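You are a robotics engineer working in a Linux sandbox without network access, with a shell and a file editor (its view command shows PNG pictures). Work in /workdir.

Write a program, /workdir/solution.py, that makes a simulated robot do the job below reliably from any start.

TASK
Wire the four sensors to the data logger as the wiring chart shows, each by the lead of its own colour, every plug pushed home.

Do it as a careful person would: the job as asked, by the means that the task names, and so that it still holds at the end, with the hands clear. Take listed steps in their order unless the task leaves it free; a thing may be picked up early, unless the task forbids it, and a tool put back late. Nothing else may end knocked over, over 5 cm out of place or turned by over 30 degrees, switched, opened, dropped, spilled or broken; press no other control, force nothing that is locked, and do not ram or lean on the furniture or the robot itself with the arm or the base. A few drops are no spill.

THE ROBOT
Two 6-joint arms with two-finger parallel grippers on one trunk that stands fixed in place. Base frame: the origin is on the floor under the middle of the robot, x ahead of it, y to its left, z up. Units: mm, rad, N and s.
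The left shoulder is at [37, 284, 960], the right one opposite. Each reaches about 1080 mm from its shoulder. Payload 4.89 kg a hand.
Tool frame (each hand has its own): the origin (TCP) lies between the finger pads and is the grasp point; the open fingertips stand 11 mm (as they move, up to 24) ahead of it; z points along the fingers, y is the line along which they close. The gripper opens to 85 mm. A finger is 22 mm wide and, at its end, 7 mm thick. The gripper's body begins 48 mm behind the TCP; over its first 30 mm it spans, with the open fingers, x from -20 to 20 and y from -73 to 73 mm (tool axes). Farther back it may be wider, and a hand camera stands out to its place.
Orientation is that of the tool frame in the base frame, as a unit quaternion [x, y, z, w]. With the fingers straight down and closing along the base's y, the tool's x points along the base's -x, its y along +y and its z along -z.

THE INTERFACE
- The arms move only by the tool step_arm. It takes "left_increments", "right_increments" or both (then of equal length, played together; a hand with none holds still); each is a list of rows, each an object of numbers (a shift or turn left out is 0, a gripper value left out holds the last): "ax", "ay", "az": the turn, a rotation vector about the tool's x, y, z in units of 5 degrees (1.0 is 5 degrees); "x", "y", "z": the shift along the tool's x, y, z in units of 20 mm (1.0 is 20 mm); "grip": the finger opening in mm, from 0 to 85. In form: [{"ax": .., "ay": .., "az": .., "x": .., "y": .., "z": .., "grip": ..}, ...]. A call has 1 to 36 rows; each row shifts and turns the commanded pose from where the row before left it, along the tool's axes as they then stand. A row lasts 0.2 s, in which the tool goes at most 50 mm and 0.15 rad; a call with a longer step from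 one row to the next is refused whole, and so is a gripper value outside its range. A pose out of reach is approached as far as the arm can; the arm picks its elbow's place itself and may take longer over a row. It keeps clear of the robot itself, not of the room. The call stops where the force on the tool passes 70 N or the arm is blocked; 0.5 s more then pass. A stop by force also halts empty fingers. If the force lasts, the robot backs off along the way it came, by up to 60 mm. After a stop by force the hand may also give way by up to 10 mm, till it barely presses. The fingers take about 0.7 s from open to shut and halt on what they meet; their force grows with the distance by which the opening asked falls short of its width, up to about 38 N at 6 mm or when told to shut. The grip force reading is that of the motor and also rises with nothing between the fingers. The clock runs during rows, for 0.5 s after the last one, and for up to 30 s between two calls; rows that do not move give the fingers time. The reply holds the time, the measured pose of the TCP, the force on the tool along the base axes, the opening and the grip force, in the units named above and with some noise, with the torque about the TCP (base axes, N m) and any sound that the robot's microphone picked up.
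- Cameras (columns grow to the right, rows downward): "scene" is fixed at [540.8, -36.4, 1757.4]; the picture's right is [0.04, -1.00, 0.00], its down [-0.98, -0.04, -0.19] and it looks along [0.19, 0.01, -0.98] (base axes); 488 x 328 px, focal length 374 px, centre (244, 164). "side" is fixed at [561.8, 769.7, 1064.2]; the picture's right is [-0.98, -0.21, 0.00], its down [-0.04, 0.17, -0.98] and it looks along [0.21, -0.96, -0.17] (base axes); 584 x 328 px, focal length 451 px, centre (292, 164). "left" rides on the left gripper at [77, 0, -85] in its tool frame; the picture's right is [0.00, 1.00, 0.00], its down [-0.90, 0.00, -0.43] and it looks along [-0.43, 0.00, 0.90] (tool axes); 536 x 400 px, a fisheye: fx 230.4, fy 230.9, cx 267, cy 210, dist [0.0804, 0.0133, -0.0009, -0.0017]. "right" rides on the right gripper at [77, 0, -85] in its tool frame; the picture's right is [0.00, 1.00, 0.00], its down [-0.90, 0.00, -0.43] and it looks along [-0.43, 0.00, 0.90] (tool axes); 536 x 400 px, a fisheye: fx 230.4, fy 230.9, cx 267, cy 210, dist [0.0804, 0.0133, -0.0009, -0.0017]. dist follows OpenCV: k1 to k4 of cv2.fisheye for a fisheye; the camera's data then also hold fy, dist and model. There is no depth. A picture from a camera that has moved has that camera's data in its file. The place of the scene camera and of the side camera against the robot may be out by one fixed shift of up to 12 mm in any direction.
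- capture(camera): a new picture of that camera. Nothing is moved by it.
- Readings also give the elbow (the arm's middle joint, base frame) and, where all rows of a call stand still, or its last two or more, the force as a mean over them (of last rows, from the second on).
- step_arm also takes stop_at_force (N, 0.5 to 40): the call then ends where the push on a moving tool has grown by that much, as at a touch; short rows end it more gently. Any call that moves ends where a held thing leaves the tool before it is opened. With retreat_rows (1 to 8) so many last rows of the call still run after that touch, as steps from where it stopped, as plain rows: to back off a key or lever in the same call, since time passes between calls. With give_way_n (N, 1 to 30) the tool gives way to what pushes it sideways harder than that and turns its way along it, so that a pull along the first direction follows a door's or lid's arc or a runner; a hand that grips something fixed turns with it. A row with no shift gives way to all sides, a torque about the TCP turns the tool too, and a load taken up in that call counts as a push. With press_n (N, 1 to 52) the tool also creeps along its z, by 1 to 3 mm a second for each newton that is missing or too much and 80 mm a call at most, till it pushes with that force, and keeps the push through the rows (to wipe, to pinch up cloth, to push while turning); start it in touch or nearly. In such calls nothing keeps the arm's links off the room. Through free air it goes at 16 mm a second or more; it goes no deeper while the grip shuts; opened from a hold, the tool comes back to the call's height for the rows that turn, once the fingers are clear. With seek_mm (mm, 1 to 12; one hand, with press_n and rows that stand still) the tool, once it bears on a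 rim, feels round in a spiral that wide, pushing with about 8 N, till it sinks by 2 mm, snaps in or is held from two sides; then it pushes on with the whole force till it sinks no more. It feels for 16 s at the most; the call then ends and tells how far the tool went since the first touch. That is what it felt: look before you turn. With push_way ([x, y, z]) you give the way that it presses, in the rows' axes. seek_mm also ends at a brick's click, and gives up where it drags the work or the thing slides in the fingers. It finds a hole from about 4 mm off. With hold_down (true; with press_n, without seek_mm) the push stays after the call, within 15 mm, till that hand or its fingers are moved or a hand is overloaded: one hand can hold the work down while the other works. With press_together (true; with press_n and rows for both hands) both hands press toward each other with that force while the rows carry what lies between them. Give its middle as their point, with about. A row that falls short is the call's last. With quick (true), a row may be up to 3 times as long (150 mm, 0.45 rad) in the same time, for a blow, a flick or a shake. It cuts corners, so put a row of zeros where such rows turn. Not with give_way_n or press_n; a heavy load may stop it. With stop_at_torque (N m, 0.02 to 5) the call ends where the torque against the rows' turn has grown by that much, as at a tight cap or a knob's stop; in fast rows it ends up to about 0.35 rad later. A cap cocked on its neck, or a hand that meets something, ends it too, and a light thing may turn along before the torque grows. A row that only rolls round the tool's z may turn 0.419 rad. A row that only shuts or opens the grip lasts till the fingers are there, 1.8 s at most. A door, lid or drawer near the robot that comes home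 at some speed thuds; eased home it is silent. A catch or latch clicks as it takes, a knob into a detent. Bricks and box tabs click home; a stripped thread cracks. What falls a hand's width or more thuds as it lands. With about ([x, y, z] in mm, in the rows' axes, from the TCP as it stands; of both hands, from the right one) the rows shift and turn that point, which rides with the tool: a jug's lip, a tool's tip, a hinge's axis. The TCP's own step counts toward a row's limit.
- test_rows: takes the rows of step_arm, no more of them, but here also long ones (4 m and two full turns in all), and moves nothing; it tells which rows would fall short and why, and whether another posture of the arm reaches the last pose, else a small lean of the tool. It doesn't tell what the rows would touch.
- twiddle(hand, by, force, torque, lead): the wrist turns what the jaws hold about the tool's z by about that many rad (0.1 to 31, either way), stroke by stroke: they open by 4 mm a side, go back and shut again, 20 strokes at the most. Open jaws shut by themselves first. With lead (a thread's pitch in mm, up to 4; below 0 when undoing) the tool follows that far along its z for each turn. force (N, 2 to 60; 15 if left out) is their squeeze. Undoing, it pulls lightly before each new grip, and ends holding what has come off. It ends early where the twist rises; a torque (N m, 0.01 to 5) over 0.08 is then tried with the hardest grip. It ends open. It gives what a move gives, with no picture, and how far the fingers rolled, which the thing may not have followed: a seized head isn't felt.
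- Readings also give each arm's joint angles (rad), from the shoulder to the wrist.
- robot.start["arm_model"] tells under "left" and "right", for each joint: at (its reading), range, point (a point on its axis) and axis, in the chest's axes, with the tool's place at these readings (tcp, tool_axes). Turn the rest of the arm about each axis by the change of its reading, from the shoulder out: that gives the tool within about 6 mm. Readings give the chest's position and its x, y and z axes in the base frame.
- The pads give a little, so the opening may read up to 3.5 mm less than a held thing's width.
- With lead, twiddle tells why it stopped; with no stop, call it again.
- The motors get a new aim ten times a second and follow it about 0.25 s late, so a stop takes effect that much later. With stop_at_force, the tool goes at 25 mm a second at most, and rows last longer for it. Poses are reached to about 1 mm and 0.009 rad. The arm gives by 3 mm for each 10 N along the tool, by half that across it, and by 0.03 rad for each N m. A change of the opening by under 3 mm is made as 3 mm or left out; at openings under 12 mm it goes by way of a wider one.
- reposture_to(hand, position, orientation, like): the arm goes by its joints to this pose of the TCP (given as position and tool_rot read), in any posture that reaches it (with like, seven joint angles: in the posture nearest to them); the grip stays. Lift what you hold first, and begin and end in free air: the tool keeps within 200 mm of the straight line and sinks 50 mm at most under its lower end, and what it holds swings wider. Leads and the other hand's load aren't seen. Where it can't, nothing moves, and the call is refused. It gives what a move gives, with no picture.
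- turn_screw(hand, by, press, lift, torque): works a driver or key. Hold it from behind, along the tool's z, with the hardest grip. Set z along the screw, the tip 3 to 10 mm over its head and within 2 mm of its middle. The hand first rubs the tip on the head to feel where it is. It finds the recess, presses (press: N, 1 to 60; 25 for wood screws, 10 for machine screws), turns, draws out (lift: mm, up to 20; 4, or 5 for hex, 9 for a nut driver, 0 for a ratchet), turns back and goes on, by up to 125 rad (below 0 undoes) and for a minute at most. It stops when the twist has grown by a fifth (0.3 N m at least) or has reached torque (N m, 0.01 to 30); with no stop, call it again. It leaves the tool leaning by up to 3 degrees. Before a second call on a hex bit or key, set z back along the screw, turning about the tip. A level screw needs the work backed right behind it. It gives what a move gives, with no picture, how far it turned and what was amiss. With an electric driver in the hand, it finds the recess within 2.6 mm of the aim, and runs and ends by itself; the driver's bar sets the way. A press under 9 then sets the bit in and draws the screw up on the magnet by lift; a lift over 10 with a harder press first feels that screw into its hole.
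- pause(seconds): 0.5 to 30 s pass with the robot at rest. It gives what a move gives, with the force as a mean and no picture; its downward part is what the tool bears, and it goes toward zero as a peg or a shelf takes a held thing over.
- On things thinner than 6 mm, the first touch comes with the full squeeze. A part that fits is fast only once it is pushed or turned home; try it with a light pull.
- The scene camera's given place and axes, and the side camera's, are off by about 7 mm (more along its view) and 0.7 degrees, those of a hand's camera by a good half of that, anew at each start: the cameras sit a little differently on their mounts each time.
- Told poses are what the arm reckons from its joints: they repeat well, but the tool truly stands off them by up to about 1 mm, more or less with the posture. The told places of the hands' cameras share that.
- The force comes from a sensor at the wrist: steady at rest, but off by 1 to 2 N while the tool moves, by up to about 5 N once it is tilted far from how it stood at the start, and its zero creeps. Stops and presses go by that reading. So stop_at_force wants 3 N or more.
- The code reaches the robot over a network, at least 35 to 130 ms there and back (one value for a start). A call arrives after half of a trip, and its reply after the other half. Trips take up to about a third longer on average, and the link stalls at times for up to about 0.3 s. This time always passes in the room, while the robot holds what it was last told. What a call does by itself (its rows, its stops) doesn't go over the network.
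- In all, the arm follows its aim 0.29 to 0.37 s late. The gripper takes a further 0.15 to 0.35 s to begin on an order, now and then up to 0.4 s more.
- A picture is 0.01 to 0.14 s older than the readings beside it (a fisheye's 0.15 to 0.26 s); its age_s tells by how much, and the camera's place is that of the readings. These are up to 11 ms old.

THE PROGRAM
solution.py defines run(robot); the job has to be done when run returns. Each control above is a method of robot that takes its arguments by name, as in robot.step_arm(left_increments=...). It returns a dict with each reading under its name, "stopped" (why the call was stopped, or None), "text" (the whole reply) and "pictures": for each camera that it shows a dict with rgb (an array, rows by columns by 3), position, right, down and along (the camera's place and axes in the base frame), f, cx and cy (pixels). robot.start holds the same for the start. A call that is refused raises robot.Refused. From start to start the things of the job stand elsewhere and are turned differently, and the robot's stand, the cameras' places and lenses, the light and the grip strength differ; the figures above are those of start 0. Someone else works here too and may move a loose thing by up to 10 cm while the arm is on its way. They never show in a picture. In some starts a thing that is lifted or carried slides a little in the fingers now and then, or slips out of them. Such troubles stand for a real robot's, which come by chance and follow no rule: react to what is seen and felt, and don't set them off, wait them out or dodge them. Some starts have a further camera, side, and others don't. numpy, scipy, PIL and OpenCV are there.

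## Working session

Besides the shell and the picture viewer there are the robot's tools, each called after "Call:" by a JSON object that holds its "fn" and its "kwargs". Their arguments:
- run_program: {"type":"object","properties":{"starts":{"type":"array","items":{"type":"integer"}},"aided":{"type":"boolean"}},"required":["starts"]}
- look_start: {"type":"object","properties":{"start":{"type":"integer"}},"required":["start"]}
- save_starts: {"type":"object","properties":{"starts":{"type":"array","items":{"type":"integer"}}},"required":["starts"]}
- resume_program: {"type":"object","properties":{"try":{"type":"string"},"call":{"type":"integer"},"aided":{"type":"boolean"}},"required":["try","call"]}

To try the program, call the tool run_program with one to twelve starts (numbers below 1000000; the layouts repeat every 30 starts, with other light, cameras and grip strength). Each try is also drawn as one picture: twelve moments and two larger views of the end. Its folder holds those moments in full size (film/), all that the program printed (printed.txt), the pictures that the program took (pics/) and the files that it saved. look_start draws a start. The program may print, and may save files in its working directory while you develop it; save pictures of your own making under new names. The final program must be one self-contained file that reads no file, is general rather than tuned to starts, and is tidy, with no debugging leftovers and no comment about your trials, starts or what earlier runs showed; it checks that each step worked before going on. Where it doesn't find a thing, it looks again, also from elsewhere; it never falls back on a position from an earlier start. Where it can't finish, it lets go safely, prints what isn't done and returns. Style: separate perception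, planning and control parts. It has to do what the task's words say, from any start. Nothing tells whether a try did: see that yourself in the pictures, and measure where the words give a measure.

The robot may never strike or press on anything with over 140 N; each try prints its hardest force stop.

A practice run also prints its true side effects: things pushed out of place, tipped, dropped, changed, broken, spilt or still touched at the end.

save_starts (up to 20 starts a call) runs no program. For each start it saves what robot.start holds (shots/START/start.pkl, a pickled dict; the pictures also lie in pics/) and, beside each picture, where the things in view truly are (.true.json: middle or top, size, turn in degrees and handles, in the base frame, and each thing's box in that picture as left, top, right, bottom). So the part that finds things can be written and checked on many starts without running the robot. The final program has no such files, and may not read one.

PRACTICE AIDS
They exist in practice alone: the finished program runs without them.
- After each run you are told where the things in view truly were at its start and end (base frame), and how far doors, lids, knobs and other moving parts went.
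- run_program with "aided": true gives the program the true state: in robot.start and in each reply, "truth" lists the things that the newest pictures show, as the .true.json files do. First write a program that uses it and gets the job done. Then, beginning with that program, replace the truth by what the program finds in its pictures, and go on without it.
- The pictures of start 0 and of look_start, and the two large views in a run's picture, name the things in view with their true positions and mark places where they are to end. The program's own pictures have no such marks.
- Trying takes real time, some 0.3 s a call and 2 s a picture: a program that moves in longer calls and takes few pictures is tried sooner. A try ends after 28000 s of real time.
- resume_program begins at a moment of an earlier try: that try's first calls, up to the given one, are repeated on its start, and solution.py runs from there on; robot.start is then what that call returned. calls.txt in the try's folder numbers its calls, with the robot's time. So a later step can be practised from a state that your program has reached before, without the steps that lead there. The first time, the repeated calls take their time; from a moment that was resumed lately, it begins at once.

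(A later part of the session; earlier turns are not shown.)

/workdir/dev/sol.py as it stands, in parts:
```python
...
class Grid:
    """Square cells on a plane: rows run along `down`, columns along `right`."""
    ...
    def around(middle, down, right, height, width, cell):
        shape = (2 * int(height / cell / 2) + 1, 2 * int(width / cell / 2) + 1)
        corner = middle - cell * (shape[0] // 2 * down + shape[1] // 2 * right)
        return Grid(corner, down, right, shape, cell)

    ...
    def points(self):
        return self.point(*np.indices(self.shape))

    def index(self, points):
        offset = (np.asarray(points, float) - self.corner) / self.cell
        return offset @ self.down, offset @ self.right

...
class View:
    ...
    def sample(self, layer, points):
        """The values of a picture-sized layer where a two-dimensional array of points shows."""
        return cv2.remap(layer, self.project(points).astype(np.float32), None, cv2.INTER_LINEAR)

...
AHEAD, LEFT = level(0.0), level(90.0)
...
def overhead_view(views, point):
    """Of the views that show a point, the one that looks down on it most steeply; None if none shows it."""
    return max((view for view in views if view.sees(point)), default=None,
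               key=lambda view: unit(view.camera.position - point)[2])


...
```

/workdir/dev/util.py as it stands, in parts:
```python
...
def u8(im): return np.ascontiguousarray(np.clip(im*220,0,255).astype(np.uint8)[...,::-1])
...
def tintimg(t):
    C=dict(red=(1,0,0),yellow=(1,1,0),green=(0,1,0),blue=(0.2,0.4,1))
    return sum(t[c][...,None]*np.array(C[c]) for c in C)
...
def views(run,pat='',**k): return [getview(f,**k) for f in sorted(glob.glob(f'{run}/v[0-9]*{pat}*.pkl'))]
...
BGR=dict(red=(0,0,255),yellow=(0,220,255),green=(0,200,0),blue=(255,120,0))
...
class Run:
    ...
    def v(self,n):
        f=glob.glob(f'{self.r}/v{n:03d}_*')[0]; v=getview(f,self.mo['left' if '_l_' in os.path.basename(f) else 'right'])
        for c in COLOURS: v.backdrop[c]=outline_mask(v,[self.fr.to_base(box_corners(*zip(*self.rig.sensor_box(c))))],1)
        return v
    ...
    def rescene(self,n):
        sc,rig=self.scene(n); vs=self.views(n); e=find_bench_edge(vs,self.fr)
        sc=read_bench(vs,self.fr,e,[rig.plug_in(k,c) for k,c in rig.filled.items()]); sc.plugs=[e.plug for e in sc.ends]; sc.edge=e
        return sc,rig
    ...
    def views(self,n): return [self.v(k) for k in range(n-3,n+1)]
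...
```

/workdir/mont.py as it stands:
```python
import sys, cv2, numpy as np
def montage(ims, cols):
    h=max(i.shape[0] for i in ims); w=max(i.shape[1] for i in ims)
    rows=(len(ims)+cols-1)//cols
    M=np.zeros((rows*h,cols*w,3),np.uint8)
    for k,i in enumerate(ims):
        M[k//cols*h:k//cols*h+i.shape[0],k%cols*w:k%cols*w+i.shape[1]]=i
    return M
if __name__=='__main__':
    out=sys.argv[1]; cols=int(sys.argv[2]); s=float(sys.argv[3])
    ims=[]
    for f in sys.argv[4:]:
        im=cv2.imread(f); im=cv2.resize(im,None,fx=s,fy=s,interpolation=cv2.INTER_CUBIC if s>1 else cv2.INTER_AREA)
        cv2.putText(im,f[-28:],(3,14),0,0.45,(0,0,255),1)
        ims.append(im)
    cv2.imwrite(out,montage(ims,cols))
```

View /workdir/v/a.png

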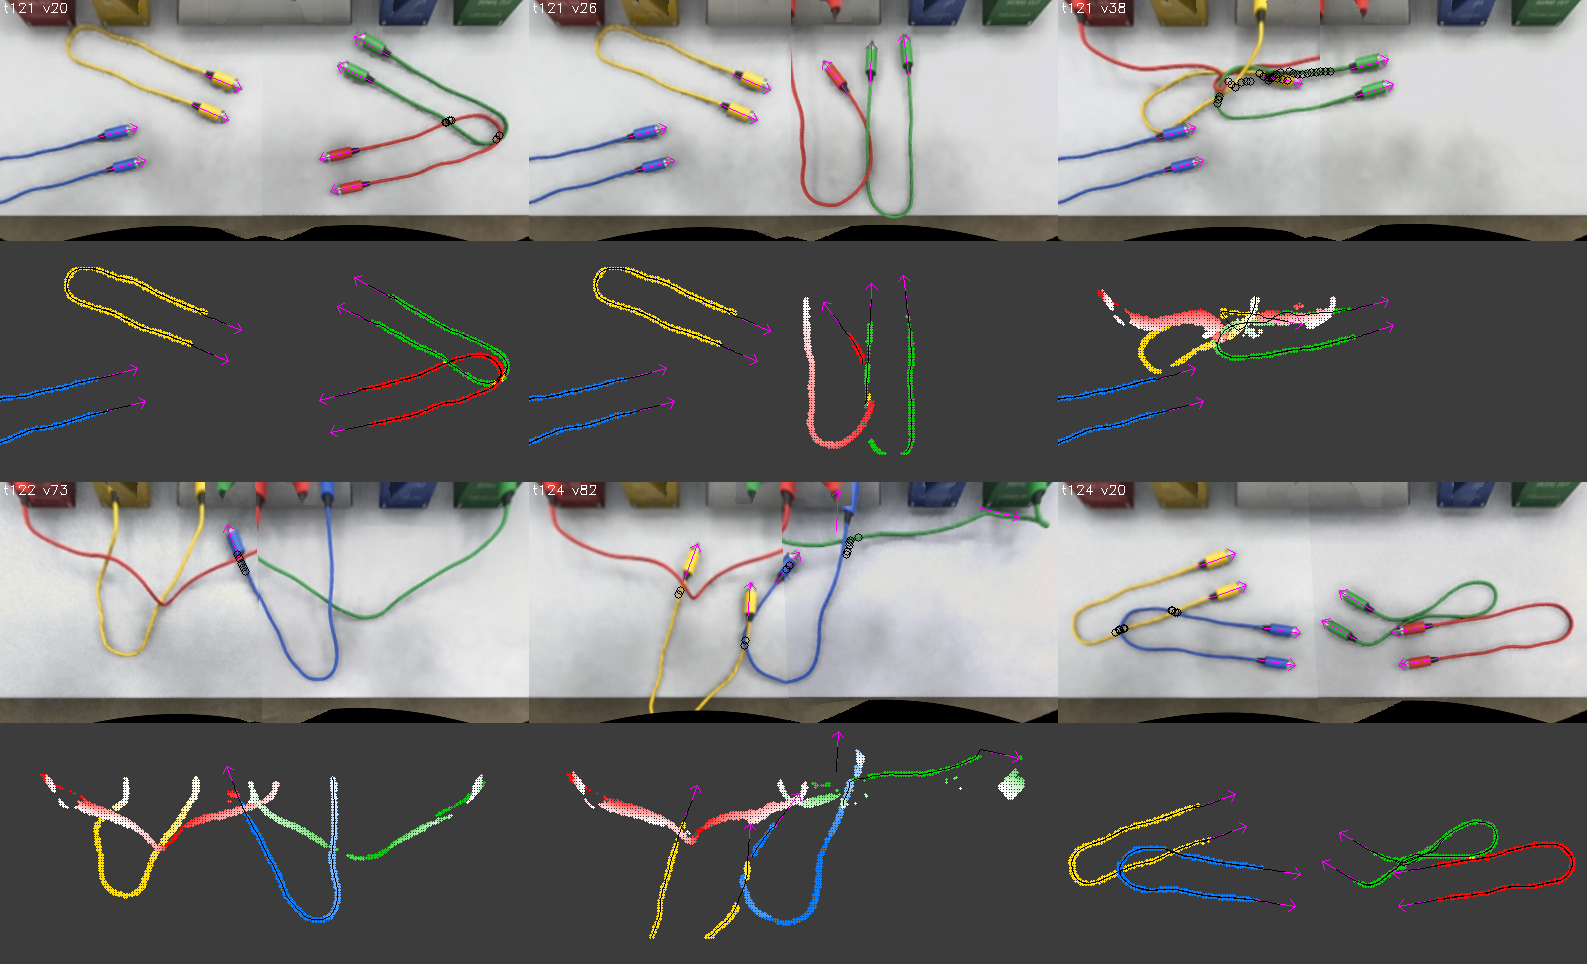

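```bash
cd /workdir; cat dev/util.py dev/pushes.py dev/brief.py dev/tr.py; python3 dev/pushes.py all 009_start123 009_start120 | cut -c1-220
```

```text
import sys,pickle,glob,os,json,time
sys.path.insert(0,'/workdir'); sys.path.insert(0,'/workdir/dev')
from sol import *
from mont import montage
np.set_printoptions(precision=2,suppress=True,linewidth=200)
def oldview(f,hand,mount=np.zeros(6)):
    d=pickle.load(open(f,'rb')); s=d['state']
    return View(d['pic'],Pose(np.array(s[hand+'_position']),Rotation.from_quat(s[hand+'_tool_rot']).as_matrix()),s[hand+'_opening'],mount)
def u8(im): return np.ascontiguousarray(np.clip(im*220,0,255).astype(np.uint8)[...,::-1])
def big(im,s): return cv2.resize(im,None,fx=s,fy=s,interpolation=cv2.INTER_CUBIC)
def tintimg(t):
    C=dict(red=(1,0,0),yellow=(1,1,0),green=(0,1,0),blue=(0.2,0.4,1))
    return sum(t[c][...,None]*np.array(C[c]) for c in C)
def getview(f,mount=None):
    d=pickle.load(open(f,'rb')); pic=dict(d['pic']); pic['rgb']=cv2.imdecode(d['png'],1)
    v=View(pic,Pose(d['pos'],d['axes']),d['opening'],d['mount'] if mount is None else mount); v.hand=d['hand']; v.truth=d['truth']; v.rgb=pic['rgb']; v.name=os.path.basename(f)[:-4]; v.t=d['t']
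    return v
def views(run,pat='',**k): return [getview(f,**k) for f in sorted(glob.glob(f'{run}/v[0-9]*{pat}*.pkl'))]
def calrun(r):
    p,a,sockets,mounts=pickle.load(open(r+'/cal.pk','rb'))
    fr=Pose(p,a); c=np.mean([sockets[k] for k in range(1,7)],axis=0); fr=Pose(np.array([c[0],c[1],c[2]-45.0]),a)
    vs=[getview(f,mounts['left' if '_l_' in f else 'right']) for f in sorted(glob.glob(f'{r}/v[0-9]*.pkl'))]
    rig=Rig(fr,sockets,{})
    for v in vs:
        for c in COLOURS: v.backdrop[c]=outline_mask(v,[fr.to_base(box_corners(*zip(*rig.sensor_box(c))))],1)
    return vs,fr,sockets,mounts
def truthplugs(*vs):
    out={}
    for v in vs:
        for t in v.truth or []:
            if 'plug' in t['name']: out[(t['name'].split()[0],tuple(t['centre']))]=t
    return [(k[0],np.array(k[1]),t) for k,t in out.items()]
def drawplug(v,p,im,s=1,col=(255,0,255)):
    for part in (BODY,RELIEF,COLLAR,((15,3),(25,3))):
        q=v.project(plug_rims(p,part))
        h=cv2.convexHull(((q+0.5)*s-0.5).astype(np.float32))
        cv2.polylines(im,[np.int32(h*16)],True,col,1,cv2.LINE_AA,4)
def plugcrop(v,p,s=4,half=40):
    im=big(u8(v.image),s); drawplug(v,p,im,s); c=(v.project(p.middle)*s).astype(int); h=half*s
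    im=cv2.copyMakeBorder(im,h,h,h,h,0); c=np.clip(c,0,np.array(im.shape[1::-1])-2*h)
    return im[c[1]:c[1]+2*h,c[0]:c[0]+2*h]
BGR=dict(red=(0,0,255),yellow=(0,220,255),green=(0,200,0),blue=(255,120,0))
def topmap(fr,view,plugs,cords,s=1.3,W=760):
    g=Grid.around(fr.to_base([-120,0,4]),-fr.axes[:,0],-fr.axes[:,1],300,W,1/s)
    P=g.points()
    if isinstance(view,list):
        d=np.array([np.linalg.norm(P-v.camera.position,axis=2)+1e4*(v.sample(v.clear,P)<0.9) for v in view]).argmin(axis=0)
        im=u8(np.choose(d[...,None],[v.sample(v.image,P) for v in view]))
    else: im=u8(view.sample(view.image,P))
    im2=np.full_like(im,60)
    if cords:
        allp=[(p,c) for c,pts in cords.items() for p in pts]; allp.sort(key=lambda x:x[0][2])
        for p,c in allp:
            r,k=g.index(p); h=(p[2]-fr.position[2])/50
            cv2.circle(im2,(int(k),int(r)),1,tuple(int(x*(1-h)+255*h) for x in BGR[c]),-1)
    for p in plugs:
        for I in (im,im2):
            a,b=[tuple(int(x) for x in g.index(p.at(t))[::-1]) for t in (-25,25)]
            cv2.arrowedLine(I,a,b,(255,0,255),1,tipLength=0.2)
    return im,im2

class Run:
    def __init__(self,r):
        self.r=r if os.path.isdir(r) else sorted(glob.glob(f'/workdir/runs/*{r}'))[-1]
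        p,a,self.so,self.mo=pickle.load(open(self.r+'/cal.pk','rb')); self.fr=Pose(p,a); self.rig=Rig(self.fr,self.so,{})
    def v(self,n):
        f=glob.glob(f'{self.r}/v{n:03d}_*')[0]; v=getview(f,self.mo['left' if '_l_' in os.path.basename(f) else 'right'])
        for c in COLOURS: v.backdrop[c]=outline_mask(v,[self.fr.to_base(box_corners(*zip(*self.rig.sensor_box(c))))],1)
        return v
    def scenes(self): return [int(os.path.basename(f)[1:4]) for f in sorted(glob.glob(self.r+'/s[0-9]*.pk'))]
    def scene(self,n):
        d=pickle.load(open(f'{self.r}/s{n:03d}.pk','rb'))
        ends=[LooseEnd(Plug(*p[:3]),*(p[3:] or (None,None))) for p in d['plugs']]; sc=Scene(ends,d['cords']); sc.plugs=[e.plug for e in ends]
        return sc,Rig(self.fr,self.so,d['filled'])
    def rescene(self,n):
        sc,rig=self.scene(n); vs=self.views(n); e=find_bench_edge(vs,self.fr)
        sc=read_bench(vs,self.fr,e,[rig.plug_in(k,c) for k,c in rig.filled.items()]); sc.plugs=[e.plug for e in sc.ends]; sc.edge=e
        return sc,rig
    def traces(self,n,sc,s=0.8):
        a,b=topmap(self.fr,self.views(n)[:2],sc.plugs,sc.cords,s,660)
        g=Grid.around(self.fr.to_base([-120,0,4]),-self.fr.axes[:,0],-self.fr.axes[:,1],300,660,1/s)
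        for e in sc.ends:
            P=np.stack(g.index(e.course)[::-1],1); cv2.polylines(b,[np.int32(P)],False,(0,0,0),1)
            for q in P[e.crossed]: cv2.circle(a,tuple(np.int32(q)),4,(0,0,0),1)
        cv2.putText(a,f'{self.r[-4:]} v{n}',(3,12),0,0.45,(255,255,255),1); return a,b
    def views(self,n): return [self.v(k) for k in range(n-3,n+1)]
    def top(self,n,s=0.8,both=False):
        sc,rig=self.scene(n); a,b=topmap(self.fr,self.views(n)[:2],sc.plugs,sc.cords if both else None,s,660)
        cv2.putText(a,f'{self.r[-4:]} v{n}',(3,12),0,0.45,(255,255,255),1); return [a,b] if both else [a]
import sys,re,glob,numpy as np
np.set_printoptions(precision=1,suppress=True)
def arr(s): return np.array([float(x) for x in s.replace(',',' ').split()])
for name in sys.argv[2:]:
    r=sorted(glob.glob(f'/workdir/runs/*{name}'))[-1]; print('==',r[14:]); cur=None
    for l in open(r+'/log.txt'):
        l=re.sub(r' +',' ',l.rstrip()); m=re.match(r'\[ ?([\d.]+) (v\d+)\] ?(.*)',l)
        if not m: continue
        t,v,s=m.groups(); s=s.strip(); B=re.findall(r'\[([-\d. ,]+)\]',s)
        if s.startswith('ACTION'): act=s.split()[-1]+' '+s[s.index("('")+2]
        if s.startswith('in hand') and len(B)>2: hand=f'{v} {act} est-truth {arr(B[1])-arr(B[2])} grasp-truth {arr(B[0])-arr(B[2])}'
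        if s.startswith('push to'): goal=arr(B[0]); ang=arr(B[1]); cur=hand+f' p{ang[1]:.0f} r{ang[2]:.0f}'
        if s.startswith("step ['push_home'") and cur:
            cur+=f'\n     t{t} {arr(B[0])-goal} {arr(B[1])-ang} F{arr(B[2])} o'+s.split(' o ')[1][:4]+(' went '+B[3] if len(B)>3 else '')+(' SNAP' if 'snap' in s else '')+(' '+s[s.index('hand):')+7:] if 'hand):' in s and 'press' in s else '')
        if cur and (s.startswith('scene') or s.startswith('TROUBLE')):
            if sys.argv[1]=='all' or s.startswith('TROUBLE'): print(cur)
            cur=None
import sys,re,glob
for name in sys.argv[1:]:
    r=sorted(glob.glob(f'/workdir/runs/*{name}'))[-1]; print('==',r[14:]); out=[]
    for l in open(r+'/log.txt'):
        l=re.sub(r' +',' ',l.rstrip()); m=re.match(r'\[ ?([\d.]+) (v\d+)\] (.*)',l)
        if not m: continue
        t,v,s=m.groups()
        if s.startswith('ACTION'):
            s=re.sub(r'\.0\b','',s[7:]).replace("'",'').replace(', ',',').replace('left','L').replace('right','R').replace('[ ','[').replace(' ]',']'); out.append(f'{v} '+re.sub(r'(\d)\.\d?',r'\1',s))
        elif s.startswith('TROUBLE'): out[-1]+=' !! '+s[8:50]
        elif s.startswith('step') and 'stopped' in s and 'push_home' not in s and out: out[-1]+=' {stop %s%s}'%(re.search(r"\['(\w+)', '(\w+)'",s).group(2),' HARD' if 'passed its' in s else '')
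        elif s.startswith('gap') and out and (s.endswith('None') or abs(float(s.split()[-1]))>2.5): out[-1]+=' <'+s+'>'
        elif s.startswith('hover mis') and float(s.split()[-1])>0.35: out[-1]+=' '+s
        elif s.startswith('close_in') and float(s.split()[-1])>2: out[-1]+=' raised '+s.split()[-1]
        if 'heard' in s and 'heard: snap /' not in s and out: out[-1]+=' HEARD '+s[s.index('heard')+6:][:25]
    print('\n'.join(out))
import sys; sys.path.insert(0,'/workdir/dev')
from util import *
ims=[]
for a in sys.argv[1:]:
    r,n=a.split(':'); n=int(n); R=Run(r); t=time.time(); sc,rig=R.rescene(n); print(a,'edge %.0f'%sc.edge,'%.1fs'%(time.time()-t),[(e.plug.colour[0],len(e.course),list(map(int,np.where(e.crossed)[0]))) for e in sc.ends])
    ims.append(np.vstack(R.traces(n,sc)))
while len(ims)%3: ims.append(ims[0]*0)
cv2.imwrite('/workdir/v/a.png',np.vstack([np.hstack(ims[i:i+3]) for i in range(0,len(ims),3)]))
== 009_start123
v22 3 r est-truth [ 0.2  0.9 -1.5] grasp-truth [-0.7  0.4 -1.2] p20 r0
     t106.2 [-6.1 -0.3 -0.3] [0.2 0.  0.3] F[2.2 1.1 0.5] o13.6
     t116.8 [0.7 1.8 2.5] [-0.7 -4.  -3.9] F[-1.4 -0.6  0.6] o13.6 went 6.1, 1.8, 2.4 SNAP it sank and bears again, or is held fro
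v34 4 l est-truth [ 2.1  0.6 -2. ] grasp-truth [ 1.3  0.2 -1.7] p20 r0
     t226.2 [-10.4   0.4  -0.2] [ 0.   0.1 -0.5] F[ 3.2  0.3 -0.5] o12.2
     t243.5 [-7.2 -1.2  1.6] [ 3.4 -3.  -1.7] F[ -6.1   8.4 -11.7] o12.2 went 2.7, -1.3, 1.6
     t250.3 [-6.7  3.  -1.4] [-1.3  2.2 -6.1] F[ 4.3 -0.2  1. ] o12.9 went 0.4, 4.1, -3.1 it sank and bears again, or is held from
     t267.6 [-5.1  1.8  1.9] [ 1.7 -0.7 -7.1] F[ -4.2   5.2 -13.9] o12.9 went 1.6, -1.0, 2.9
v50 green r est-truth [ 0.8  0.4 -1.9] grasp-truth [ 0.   0.1 -1.6] p20 r0
     t413.6 [-12.    0.8  -0.9] [ 0.2  0.1 -0.2] F[-0.3  0.2  0.3] o12.2
     t420.0 [-4.5 -0.1  4.6] [-0.1 -5.9 -0.1] F[-1.6  0.1 -0.6] o12.2 went 7.5, -0.8, 5.3 it sank and bears again, or is held fro
     t421.7 [-0.5  0.2  4.2] [-0.3 -7.  -0.2] F[-26.2  -2.2   5.7] o12.2 SNAP
v56 4 r est-truth [-0.1  0.6 -1.2] grasp-truth [-1.1  0.2 -0.9] p20 r0
     t473.8 [-9.3 -0.3  0.6] [0.  0.3 0.2] F[1.4 0.1 2.3] o12.2
     t483.2 [-0.4 -0.2  3.7] [ 1.6 -6.8 -1.9] F[-1.  -0.6  3.4] o12.2 went 7.9, 0.0, 3.0 SNAP it sank and bears again, or is held fro
v62 red l est-truth [ 2.6  0.2 -2.8] grasp-truth [ 0.5  0.  -1.9] p25 r0
     t543.0 [-12.4  -0.2   0.7] [ 0.  -0.1  0. ] F[ 3.5 -0.2 -0.3] o12.2
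     t560.3 [-8.7 -1.4 -0.6] [ 0.1 -0.5  2.3] F[-3.   0.1 -2. ] o12.9 went 2.8, -1.2, -1.5
     t569.3 [-1.9 -2.1  1.3] [ 2.3 -4.6  1.8] F[-1.6  0.7  1.5] o12.2 went 6.8, -0.8, 1.7 SNAP it sank and bears again, or is held from
v68 6 l est-truth [ 0.9  0.7 -1.3] grasp-truth [ 1.   0.3 -1.4] p20 r0
     t628.0 [-9.6  0.2  0.6] [-0.3  0.1 -0.1] F[ 1.8  0.9 -1. ] o13.6
     t645.3 [-5.8 -0.5  2. ] [ 0.6 -0.9 -0.3] F[-5.5 -2.7  0.7] o12.9 went 3.3, -0.6, 1.2
     t660.3 [-0.4 -1.9  1.9] [ 3.4 -4.2  1.4] F[-2.6  1.8  1.8] o12.9 went 5.3, -1.5, 0.3 SNAP it sank and bears again, or is held from
v74 blue r est-truth [ 0.   0.1 -0.9] grasp-truth [-0.7 -0.1 -0.6] p20 r0
     t719.8 [-10.   -0.6   0.9] [-0.3  0.3  0.2] F[-0.7 -0.6  1.8] o12.2
     t724.0 [ 0.1 -0.7  3. ] [ 0.4 -4.7 -0. ] F[-0.7 -0.1  0.7] o12.9 went 8.5, -0.3, 2.1 SNAP it sank and bears again, or is held fro
v90 yellow l est-truth [ 1.3  0.2 -1.3] grasp-truth [ 1.8 -0.3 -1.5] p20 r0
     t871.5 [-9.6  0.2  0.8] [0.  0.3 0.1] F[ 2.7  1.  -0.4] o13.6
     t888.8 [-6.   0.4  3.2] [ 0.2 -1.1  0.3] F[-5.1 -7.   1. ] o12.9 went 3.1, 0.0, 2.3
     t895.2 [-4.5 -4.2  4.2] [ 5.  -3.3  4.9] F[-0.8  1.7  2.5] o12.9 went 1.5, -4.3, 0.7 it sank and bears again, or is held from
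     t896.9 [ 1.2 -4.1  2.2] [ 4.8 -5.4  5.5] F[-38.6   6.    5.3] o12.2 SNAP
v96 1 l est-truth [ 1.5  0.8 -2. ] grasp-truth [ 2.1  0.5 -2.3] p20 r0
     t948.4 [-10.9   0.2   0.4] [ 0.1 -0.1  0. ] F[ 3.   0.8 -0.9] o12.2
     t965.7 [-7.7  0.   2. ] [ 0.9 -1.4 -1.3] F[-8.1  7.6 -1.1] o12.2 went 2.6, 0.2, 1.4
     t977.5 [-1.8  3.8  2.2] [-3.2 -3.4 -6.2] F[0.1 2.  1.6] o12.9 went 5.8, 3.7, 0.2 SNAP it sank and bears again, or is held from
== 009_start120
v30 1 l est-truth [ 0.5  0.2 -0.4] grasp-truth [-0.8  0.3  0. ] p20 r0
     t171.6 [-9.2  0.7  1. ] [0.  0.3 0.1] F[0.4 2.2 3.1] o12.4
     t181.7 [-3.6  0.6  4.3] [ 1.6 -6.2 -1.9] F[-2.7  0.7  0.4] o12.4 went 4.2, 0.3, 3.2 it sank and bears again, or is held from
     t183.4 [-2.8  0.3  5.1] [ 1.9 -7.8 -1.5] F[-35.2   6.    7.8] o12.4
     t185.0 [2.  0.3 3.3] [ 1.8 -8.5 -1.3] F[-45.9   7.    6.7] o12.4
v41 1 l est-truth [ 1.2  0.3 -1.1] grasp-truth [ 0.8  0.3 -0.9] p20 r0
     t295.7 [-9.9  0.7  0.8] [ 0.1 -0.1  0. ] F[0.5 2.5 1.9] o12.9
     t313.0 [-5.5  2.9  1.1] [-1.2 -1.8 -4.4] F[-10.8   8.7   1.9] o12.4 went 3.3, 2.6, 0.2
     t327.9 [-0.5  6.8  1.7] [-5.5 -5.1 -9.8] F[-1.9  0.   2.6] o12.9 went 4.9, 3.8, 0.6 it sank and bears again, or is held from
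     t329.6 [4.4 6.2 0.5] [-5.  -7.5 -9.8] F[-39.6   4.7   4.5] o12.9 SNAP
v47 yellow l est-truth [ 1.  -0.1 -0.9] grasp-truth [-0.3 -0.  -0.4] p20 r0
     t381.3 [-10.7   0.6   0.3] [ 0.3  0.2 -0.2] F[ 0.2 -0.3 -0.3] o12.4
     t385.5 [-0.7  0.4  2.2] [ 0.3 -3.9  0.4] F[-1.2 -0.2  0.5] o12.4 went 8.1, -0.1, 1.7 SNAP it sank and bears again, or is held from
v53 green r est-truth [ 1.6 -0.7 -1.2] grasp-truth [ 2.  -0.2 -1.4] p20 r0
     t433.5 [-7.9 -0.3 -0.1] [ 0.2  0.2 -0.1] F[-1.  -2.5 -0.7] o13.6
     t450.8 [-4.1 -0.7  5.1] [ 0.8 -1.2  0.5] F[-8.9 -9.3  0.2] o12.9 went 3.4, -0.4, 5.2
     t452.4 [ 1.4 -0.2  4.2] [ 0.7 -1.9  0.4] F[-21.8  -9.6   1.4] o12.9 SNAP
v59 3 r est-truth [ 1.6 -0.5 -1.2] grasp-truth [ 1.9 -0.3 -1.4] p20 r0
     t506.8 [-9.  -0.2  0.7] [0.  0.3 0.2] F[ 1.7 -1.1 -0.4] o12.4
     t524.1 [-6.2 -0.4  1.3] [-0.4 -0.5  2.3] F[-11.9  -7.6   1. ] o12.4 went 2.3, -0.5, 0.3
     t535.4 [ 0.1 -3.8  2.8] [ 2.4 -6.   7.3] F[-3.7 -0.7  2.8] o12.9 went 6.3, -3.3, 1.5 SNAP it sank and bears again, or is held fro
v65 4 r est-truth [ 1.7  0.  -0.5] grasp-truth [ 1.5  0.2 -0.4] p20 r0
     t585.9 [-9.6  0.2  0.8] [-0.3  0.1  0.3] F[-0.8 -0.4 -0.5] o12.4
     t603.2 [-6.6 -0.8  1.9] [ 2.6 -1.4 -2. ] F[-4.6 15.3 -8.4] o12.9 went 2.1, -1.1, 1.1
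     t609.4 [-4.9  4.6  2.3] [-3.5 -2.5 -6.8] F[-3.  -3.6  0. ] o12.9 went 1.5, 5.4, 0.4 it sank and bears again, or is held fro
     t611.1 [-1.1  5.   2.1] [-3.6 -4.4 -7.4] F[-42.1  -8.2   5.1] o12.9
v71 4 r est-truth [ 2.2 -0.2 -1.4] grasp-truth [ 0.8 -0.1 -1. ] p20 r0
     t670.7 [-11.8   0.4   1. ] [ 0.  -0.1  0.2] F[-1.4 -1.9  0.4] o12.4
     t688.0 [-7.1  1.6  2. ] [-1.1 -2.2 -1.7] F[-12.3  -3.5   1.6] o12.4 went 3.2, 1.1, 1.2
     t695.6 [-5.   0.2  3.9] [ 1.5 -5.6 -1.9] F[-3.4 -2.4  1.6] o12.4 went 2.2, -1.3, 1.7 it sank and bears again, or is held fro
     t705.3 [0.5 0.6 5.2] [  1.5 -16.1  -2.3] F[-6.8 -4.   3.2] o12.4 went 5.4, 0.4, 1.4 it sank and bears again, or is held fro
v82 4 l est-truth [ 0.3 -0.4  0.3] grasp-truth [ 0.1 -0.3  0.3] p20 r0
     t813.4 [-6.8  0.1  0.9] [ 0.1 -0.2 -0.2] F[-0.6  0.4 -0.7] o13.1
     t830.7 [-1.3 -0.6  4. ] [ 2.6 -7.4 -0.1] F[-10.9   8.4  -7.5] o12.9 went 5.1, -0.8, 3.1
     t832.4 [-0.9 -1.   4.4] [ 2.9 -8.3  0.4] F[-34.9  11.7  -4.7] o12.9
     t834.1 [ 7.3 -0.9  6.1] [ 2.7 -8.3  0.4] F[-34.8  13.5  -1.7] o12.9
v88 4 r est-truth [ 0.8 -0.9  0.1] grasp-truth [ 0.  -0.7  0.4] p20 r0
     t898.1 [-9.3  0.3  1.2] [-0.3  0.1 -0.1] F[-0.9 -2.   1.3] o12.9
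     t915.6 [-4.6 -0.8  3.4] [ 1.6 -4.5  0.2] F[-14.5  -6.3   0.6] o12.9 went 3.7, -1.0, 2.2
     t917.3 [-3.6 -0.5  4.1] [ 1.5 -5.6 -0.1] F[-35.9 -10.9   3.7] o12.9
     t919.0 [-0.2 -0.2  3.2] [ 1.5 -5.9 -0.1] F[-42.8 -10.2   2.3] o12.9
v99 4 l est-truth [-0.8  0.3  0.6] grasp-truth [-1.4  0.8  0.8] p21 r0
     t1027.3 [-7.7  0.3  1.4] [ 0.   0.2 -0.1] F[ 0.7 -0.6  1.6] o12.9
     t1044.8 [-3.1 -0.2  3.4] [ 1.6 -4.2 -0.9] F[-10.   -2.7  -8. ] o12.9 went 3.2, -0.3, 2.0
     t1046.5 [-2.6 -0.5  3.9] [ 1.9 -5.3 -0.5] F[-35.5   4.4  -3.2] o12.9
     t1048.2 [ 6.1 -0.4  5.3] [ 1.9 -5.  -0.6] F[-29.1   3.2  -1.8] o12.4
v105 4 r est-truth [ 1.1  0.  -0.2] grasp-truth [-0.1  0.3  0.1] p20 r0
     t1109.5 [-10.   -0.1   0.8] [0.  0.5 0. ] F[-0.2 -1.4 -0.6] o12.9
     t1126.8 [-5.9 -0.7  0.7] [-0.5 -0.1  2.4] F[-12.9  -5.    7.7] o12.9 went 3.0, -0.7, -0.5
     t1143.7 [-4.2 -3.4  2.4] [ 0.9 -3.8  7. ] F[-8.9 10.   2.4] o12.9 went 1.9, -2.6, 1.8
     t1145.4 [ 1.6 -3.   1.2] [ 0.7 -5.5  6.7] F[-40.6   5.6   5.8] o12.4 SNAP
v117 blue r est-truth [ 2.4 -0.7 -1.8] grasp-truth [ 1.3 -0.5 -1.4] p20 r0
     t1251.4 [-9.2  0.2  0.1] [0.2 0.3 0.1] F[-1.  -1.4 -1. ] o12.9
     t1263.0 [-1.5  0.3  4. ] [ 1.  -7.4 -1.8] F[-2.5 -2.3  0.5] o12.4 went 7.5, 0.2, 3.8 it sank and bears again, or is held fro
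     t1264.7 [0.3 0.7 3.8] [ 1.2 -8.7 -1.9] F[-31.   -3.9   4.9] o12.4 SNAP
```

```bash
cd /workdir; cp -r src dev/src_009; python3 dev/brief.py 009_start12{0,1,2,3,4,5} | grep -E "slide|-37|==|gap" | cut -c1-200; python3 dev/tr.py 009_start121:20 009_start124:20; grep -h "heard" runs/009*/log.txt | sed 's/.*heard/heard/' | cut -c1-60 | sort | uniq -c | sort -rn | head; grep -ho "stopped.*" runs/009*/log.txt | cut -c1-70 | sort | uniq -c | sort -rn | head
```

```text
== 009_start120
v69 wire r[-102 3 7] h1 (R,20,0,0,27,0) 4 !! the plug did not click home <gap green 17.0 3.0>
v75 move r[-81 -8 17] h-3 t16 (L,20,0,0,27,-37) r[-100 30 7] h-0 <gap green 17.0 3.0>
v80 wire r[-101 27 7] h-3 (L,20,0,0,27,0) 4 !! the plug did not click home <gap green 17.0 3.5>
v86 wire r[-134 -30 7] h-2 (R,20,0,0,27,0) 4 !! the plug did not click home <gap green 17.0 3.0>
v92 move r[-101 30 7] h17 (L,20,0,0,27,0) r[-125 -30 7] h-0 <gap green 17.0 3.5>
v97 wire r[-127 -30 7] h-4 (L,20,0,0,27,0) 4 !! the plug did not click home <gap green 17.0 3.5>
v109 wire b[-180 37 7] h-54 (L,20,0,0,27,0) 6 !! the socket can't be reached with this hold <gap green 17.0 3.0>
v115 wire b[-128 -81 7] h-10 (R,20,0,0,27,0) blue HEARD  snap <gap green 17.0 3.0>
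v121 wire b[-255 -55 7] h-70 (L,20,0,0,27,0) 6 hover mis 1.00 !! the plug is not where it was <gap green 17.0 3.5>
v126 wire b[-256 -55 7] h-72 (L,20,0,0,27,0) 6 hover mis 1.00 !! the plug is not where it was <gap green 17.0 3.5>
== 009_start121
v53 wire y[-65 -6 7] h-85 (R,25,0,0,20,0) yellow raised 9.6 !! the fingers came down on something <gap red -17.0 4.0>
v58 move y[-62 -8 7] h-86 (R,20,0,12,25,-37) y[-125 -60 7] h-90 hover mis 0.65 !! the plug is not where it was <gap red -17.0 4.0>
v63 move y[-62 -8 7] h-86 (R,20,0,168,25,-37) y[-125 -90 7] h-90 {stop carry} {stop carry} !! a move was stopped (stopped in row 2 (righ {stop look_over HARD} {stop run HARD}
== 009_start122
v44 move y[-9 142 7] h-41 (L,20,0,0,27,-37) y[-125 -30 7] h-60
v73 move b[-48 37 7] h20 (R,30,0,0,27,-37) b[-125 60 7] h90 hover mis 0.42 !! the plug is not where it was
v78 move b[-48 37 7] h20 (R,30,0,0,27,-37) b[-125 60 7] h90 hover mis 0.43 !! the plug is not where it was
v83 move b[-48 37 7] h20 (L,30,0,0,27,-37) b[-75 -120 7] h-0 hover mis 0.41 !! the plug is not where it was
v88 move b[-48 37 7] h21 (R,30,0,0,20,-37) b[-125 60 7] h90 hover mis 0.37 !! the plug is not where it was <gap red -17.0 3.0>
v93 move b[-48 37 7] h20 (L,20,0,0,27,-37) b[-150 60 7] h90 hover mis 0.39 !! the plug is not where it was
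v98 move b[-48 37 7] h20 (L,30,0,0,20,-37) b[-150 60 7] h60 hover mis 0.43 !! the plug is not where it was
v103 move b[-48 37 7] h20 (L,20,0,0,27,-37) b[-75 -120 7] h-0 hover mis 0.39 !! the plug is not where it was
v108 move b[-48 37 7] h21 (R,20,0,0,20,-37) b[-150 60 7] h90 !! the plug is not where it was <gap red -17.0 3.0>
v113 move b[-48 37 7] h21 (R,20,0,0,20,-37) b[-150 60 7] h90 !! the plug is not where it was
v118 move b[-48 37 7] h21 (R,20,0,0,20,-37) b[-125 60 7] h60 hover mis 0.37 !! the plug is not where it was <gap red -17.0 3.0>
v123 move b[-48 37 7] h20 (L,20,0,0,27,-37) b[-150 90 7] h60 hover mis 0.40 !! the plug is not where it was
== 009_start123
v72 wire b[-96 130 7] h57 (R,20,0,0,20,0) blue <gap red -17.0 3.0>
v78 slide y[-27 110 7] h-106 (L,24,np.float64(-14),168,25,0) y[-75 110 7] h-106 {stop perform}
== 009_start124
v82 move b[-78 7 7] h-39 (L,20,0,0,20,-37) b[-125 0 7] h-30 raised 7.2 !! the fingers came down on something
v87 move b[-78 8 7] h-39 (L,10,0,0,20,-37) b[-125 0 7] h-30 raised 8.5 !! the fingers came down on something
v92 move b[-77 8 7] h-39 (L,10,0,0,20,-37) b[-125 0 7] h-30 raised 7.5 !! the fingers came down on something
v97 move b[-77 7 7] h-39 (R,10,0,0,20,-37) b[-125 0 7] h-30
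v120 move y[-59 -162 9] h-31 t-5 (L,30,0,-24,31,-37) y[-100 -210 7] h-60 hover mis 0.48 !! the plug is not where it was
v125 move y[-60 -162 9] h-30 t-8 (R,20,0,-24,31,-37) y[-100 -180 7] h-30 {stop carry} {stop carry} !! a move was stopped (stopped in row 2 (righ
== 009_start125
v62 slide y[-42 139 7] h-106 (L,16,np.float64(-14),180,27,0) y[-75 139 7] h-106 {stop perform}
009_start121:20 edge -240 5.5s [('b', 68, []), ('b', 69, []), ('r', 69, [24, 25]), ('g', 68, [34, 35]), ('g', 37, []), ('r', 69, [48, 49]), ('y', 69, []), ('y', 69, [])]
009_start124:20 edge -240 4.9s [('r', 68, []), ('g', 70, []), ('r', 68, []), ('g', 69, []), ('b', 69, [49, 50]), ('y', 69, [24, 25]), ('y', 69, [47, 48, 49]), ('b', 69, [23, 24])]
     16 heard: snap
     12 heard: snap / stopped in row 5 (right hand): it sank and bea
     10 heard: snap / stopped in row 5 (left hand): it sank and bear
     23 stopped in row 5 (right hand): it sank and bears again, or is held fro
     15 stopped in row 5 (left hand): it sank and bears again, or is held from
     11 stopped in row 6 (right hand): the force on the tool changed by as muc
     11 stopped in row 5 (left hand): the force on the tool changed by as much
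     10 stopped in row 5 (right hand): the force on the tool changed by as muc
      7 stopped in row 7 (left hand): the force on the tool changed by as much
      6 stopped in row 6 (left hand): the force on the tool changed by as much
      5 stopped in row 7 (right hand): the force on the tool changed by as muc
      4 stopped in row 4 (right hand): the force on the tool changed by as muc
      3 stopped in row 2 (right hand): the force on the tool changed by as muc
```

```bash
cd /workdir; cat > dev/xr.py <<'EOF'
import sys; sys.path.insert(0,'/workdir/dev')
from util import *
rows=[]
for a in sys.argv[1:]:
    r,n=a.split(':'); n=int(n); R=Run(r); sc,rig=R.rescene(n); vs=R.views(n); pts=[]
    for e in sc.ends:
        for p in e.course[e.crossed]:
            if all(np.linalg.norm(p-q)>15 for q in pts): pts.append(p)
    for p in pts:
        g=Grid.around(p,-AHEAD,-LEFT,40,40,0.25); v=overhead_view(vs,p)
        im=u8(v.sample(v.image,g.points())); t=u8(v.sample(tintimg(v.tints).astype(np.float32),g.points()))
        for e in sc.ends:
            for q,c in zip(e.course,e.crossed):
                if c: cv2.circle(t,tuple(np.int32(g.index(q)[::-1])),6,BGR[e.plug.colour],1)
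        rows.append(np.vstack([im,t]))
cv2.imwrite('/workdir/v/a.png',np.hstack(rows))
EOF
python3 dev/xr.py 009_start121:20 009_start124:20 009_start124:82
```

```text
(no output)
```

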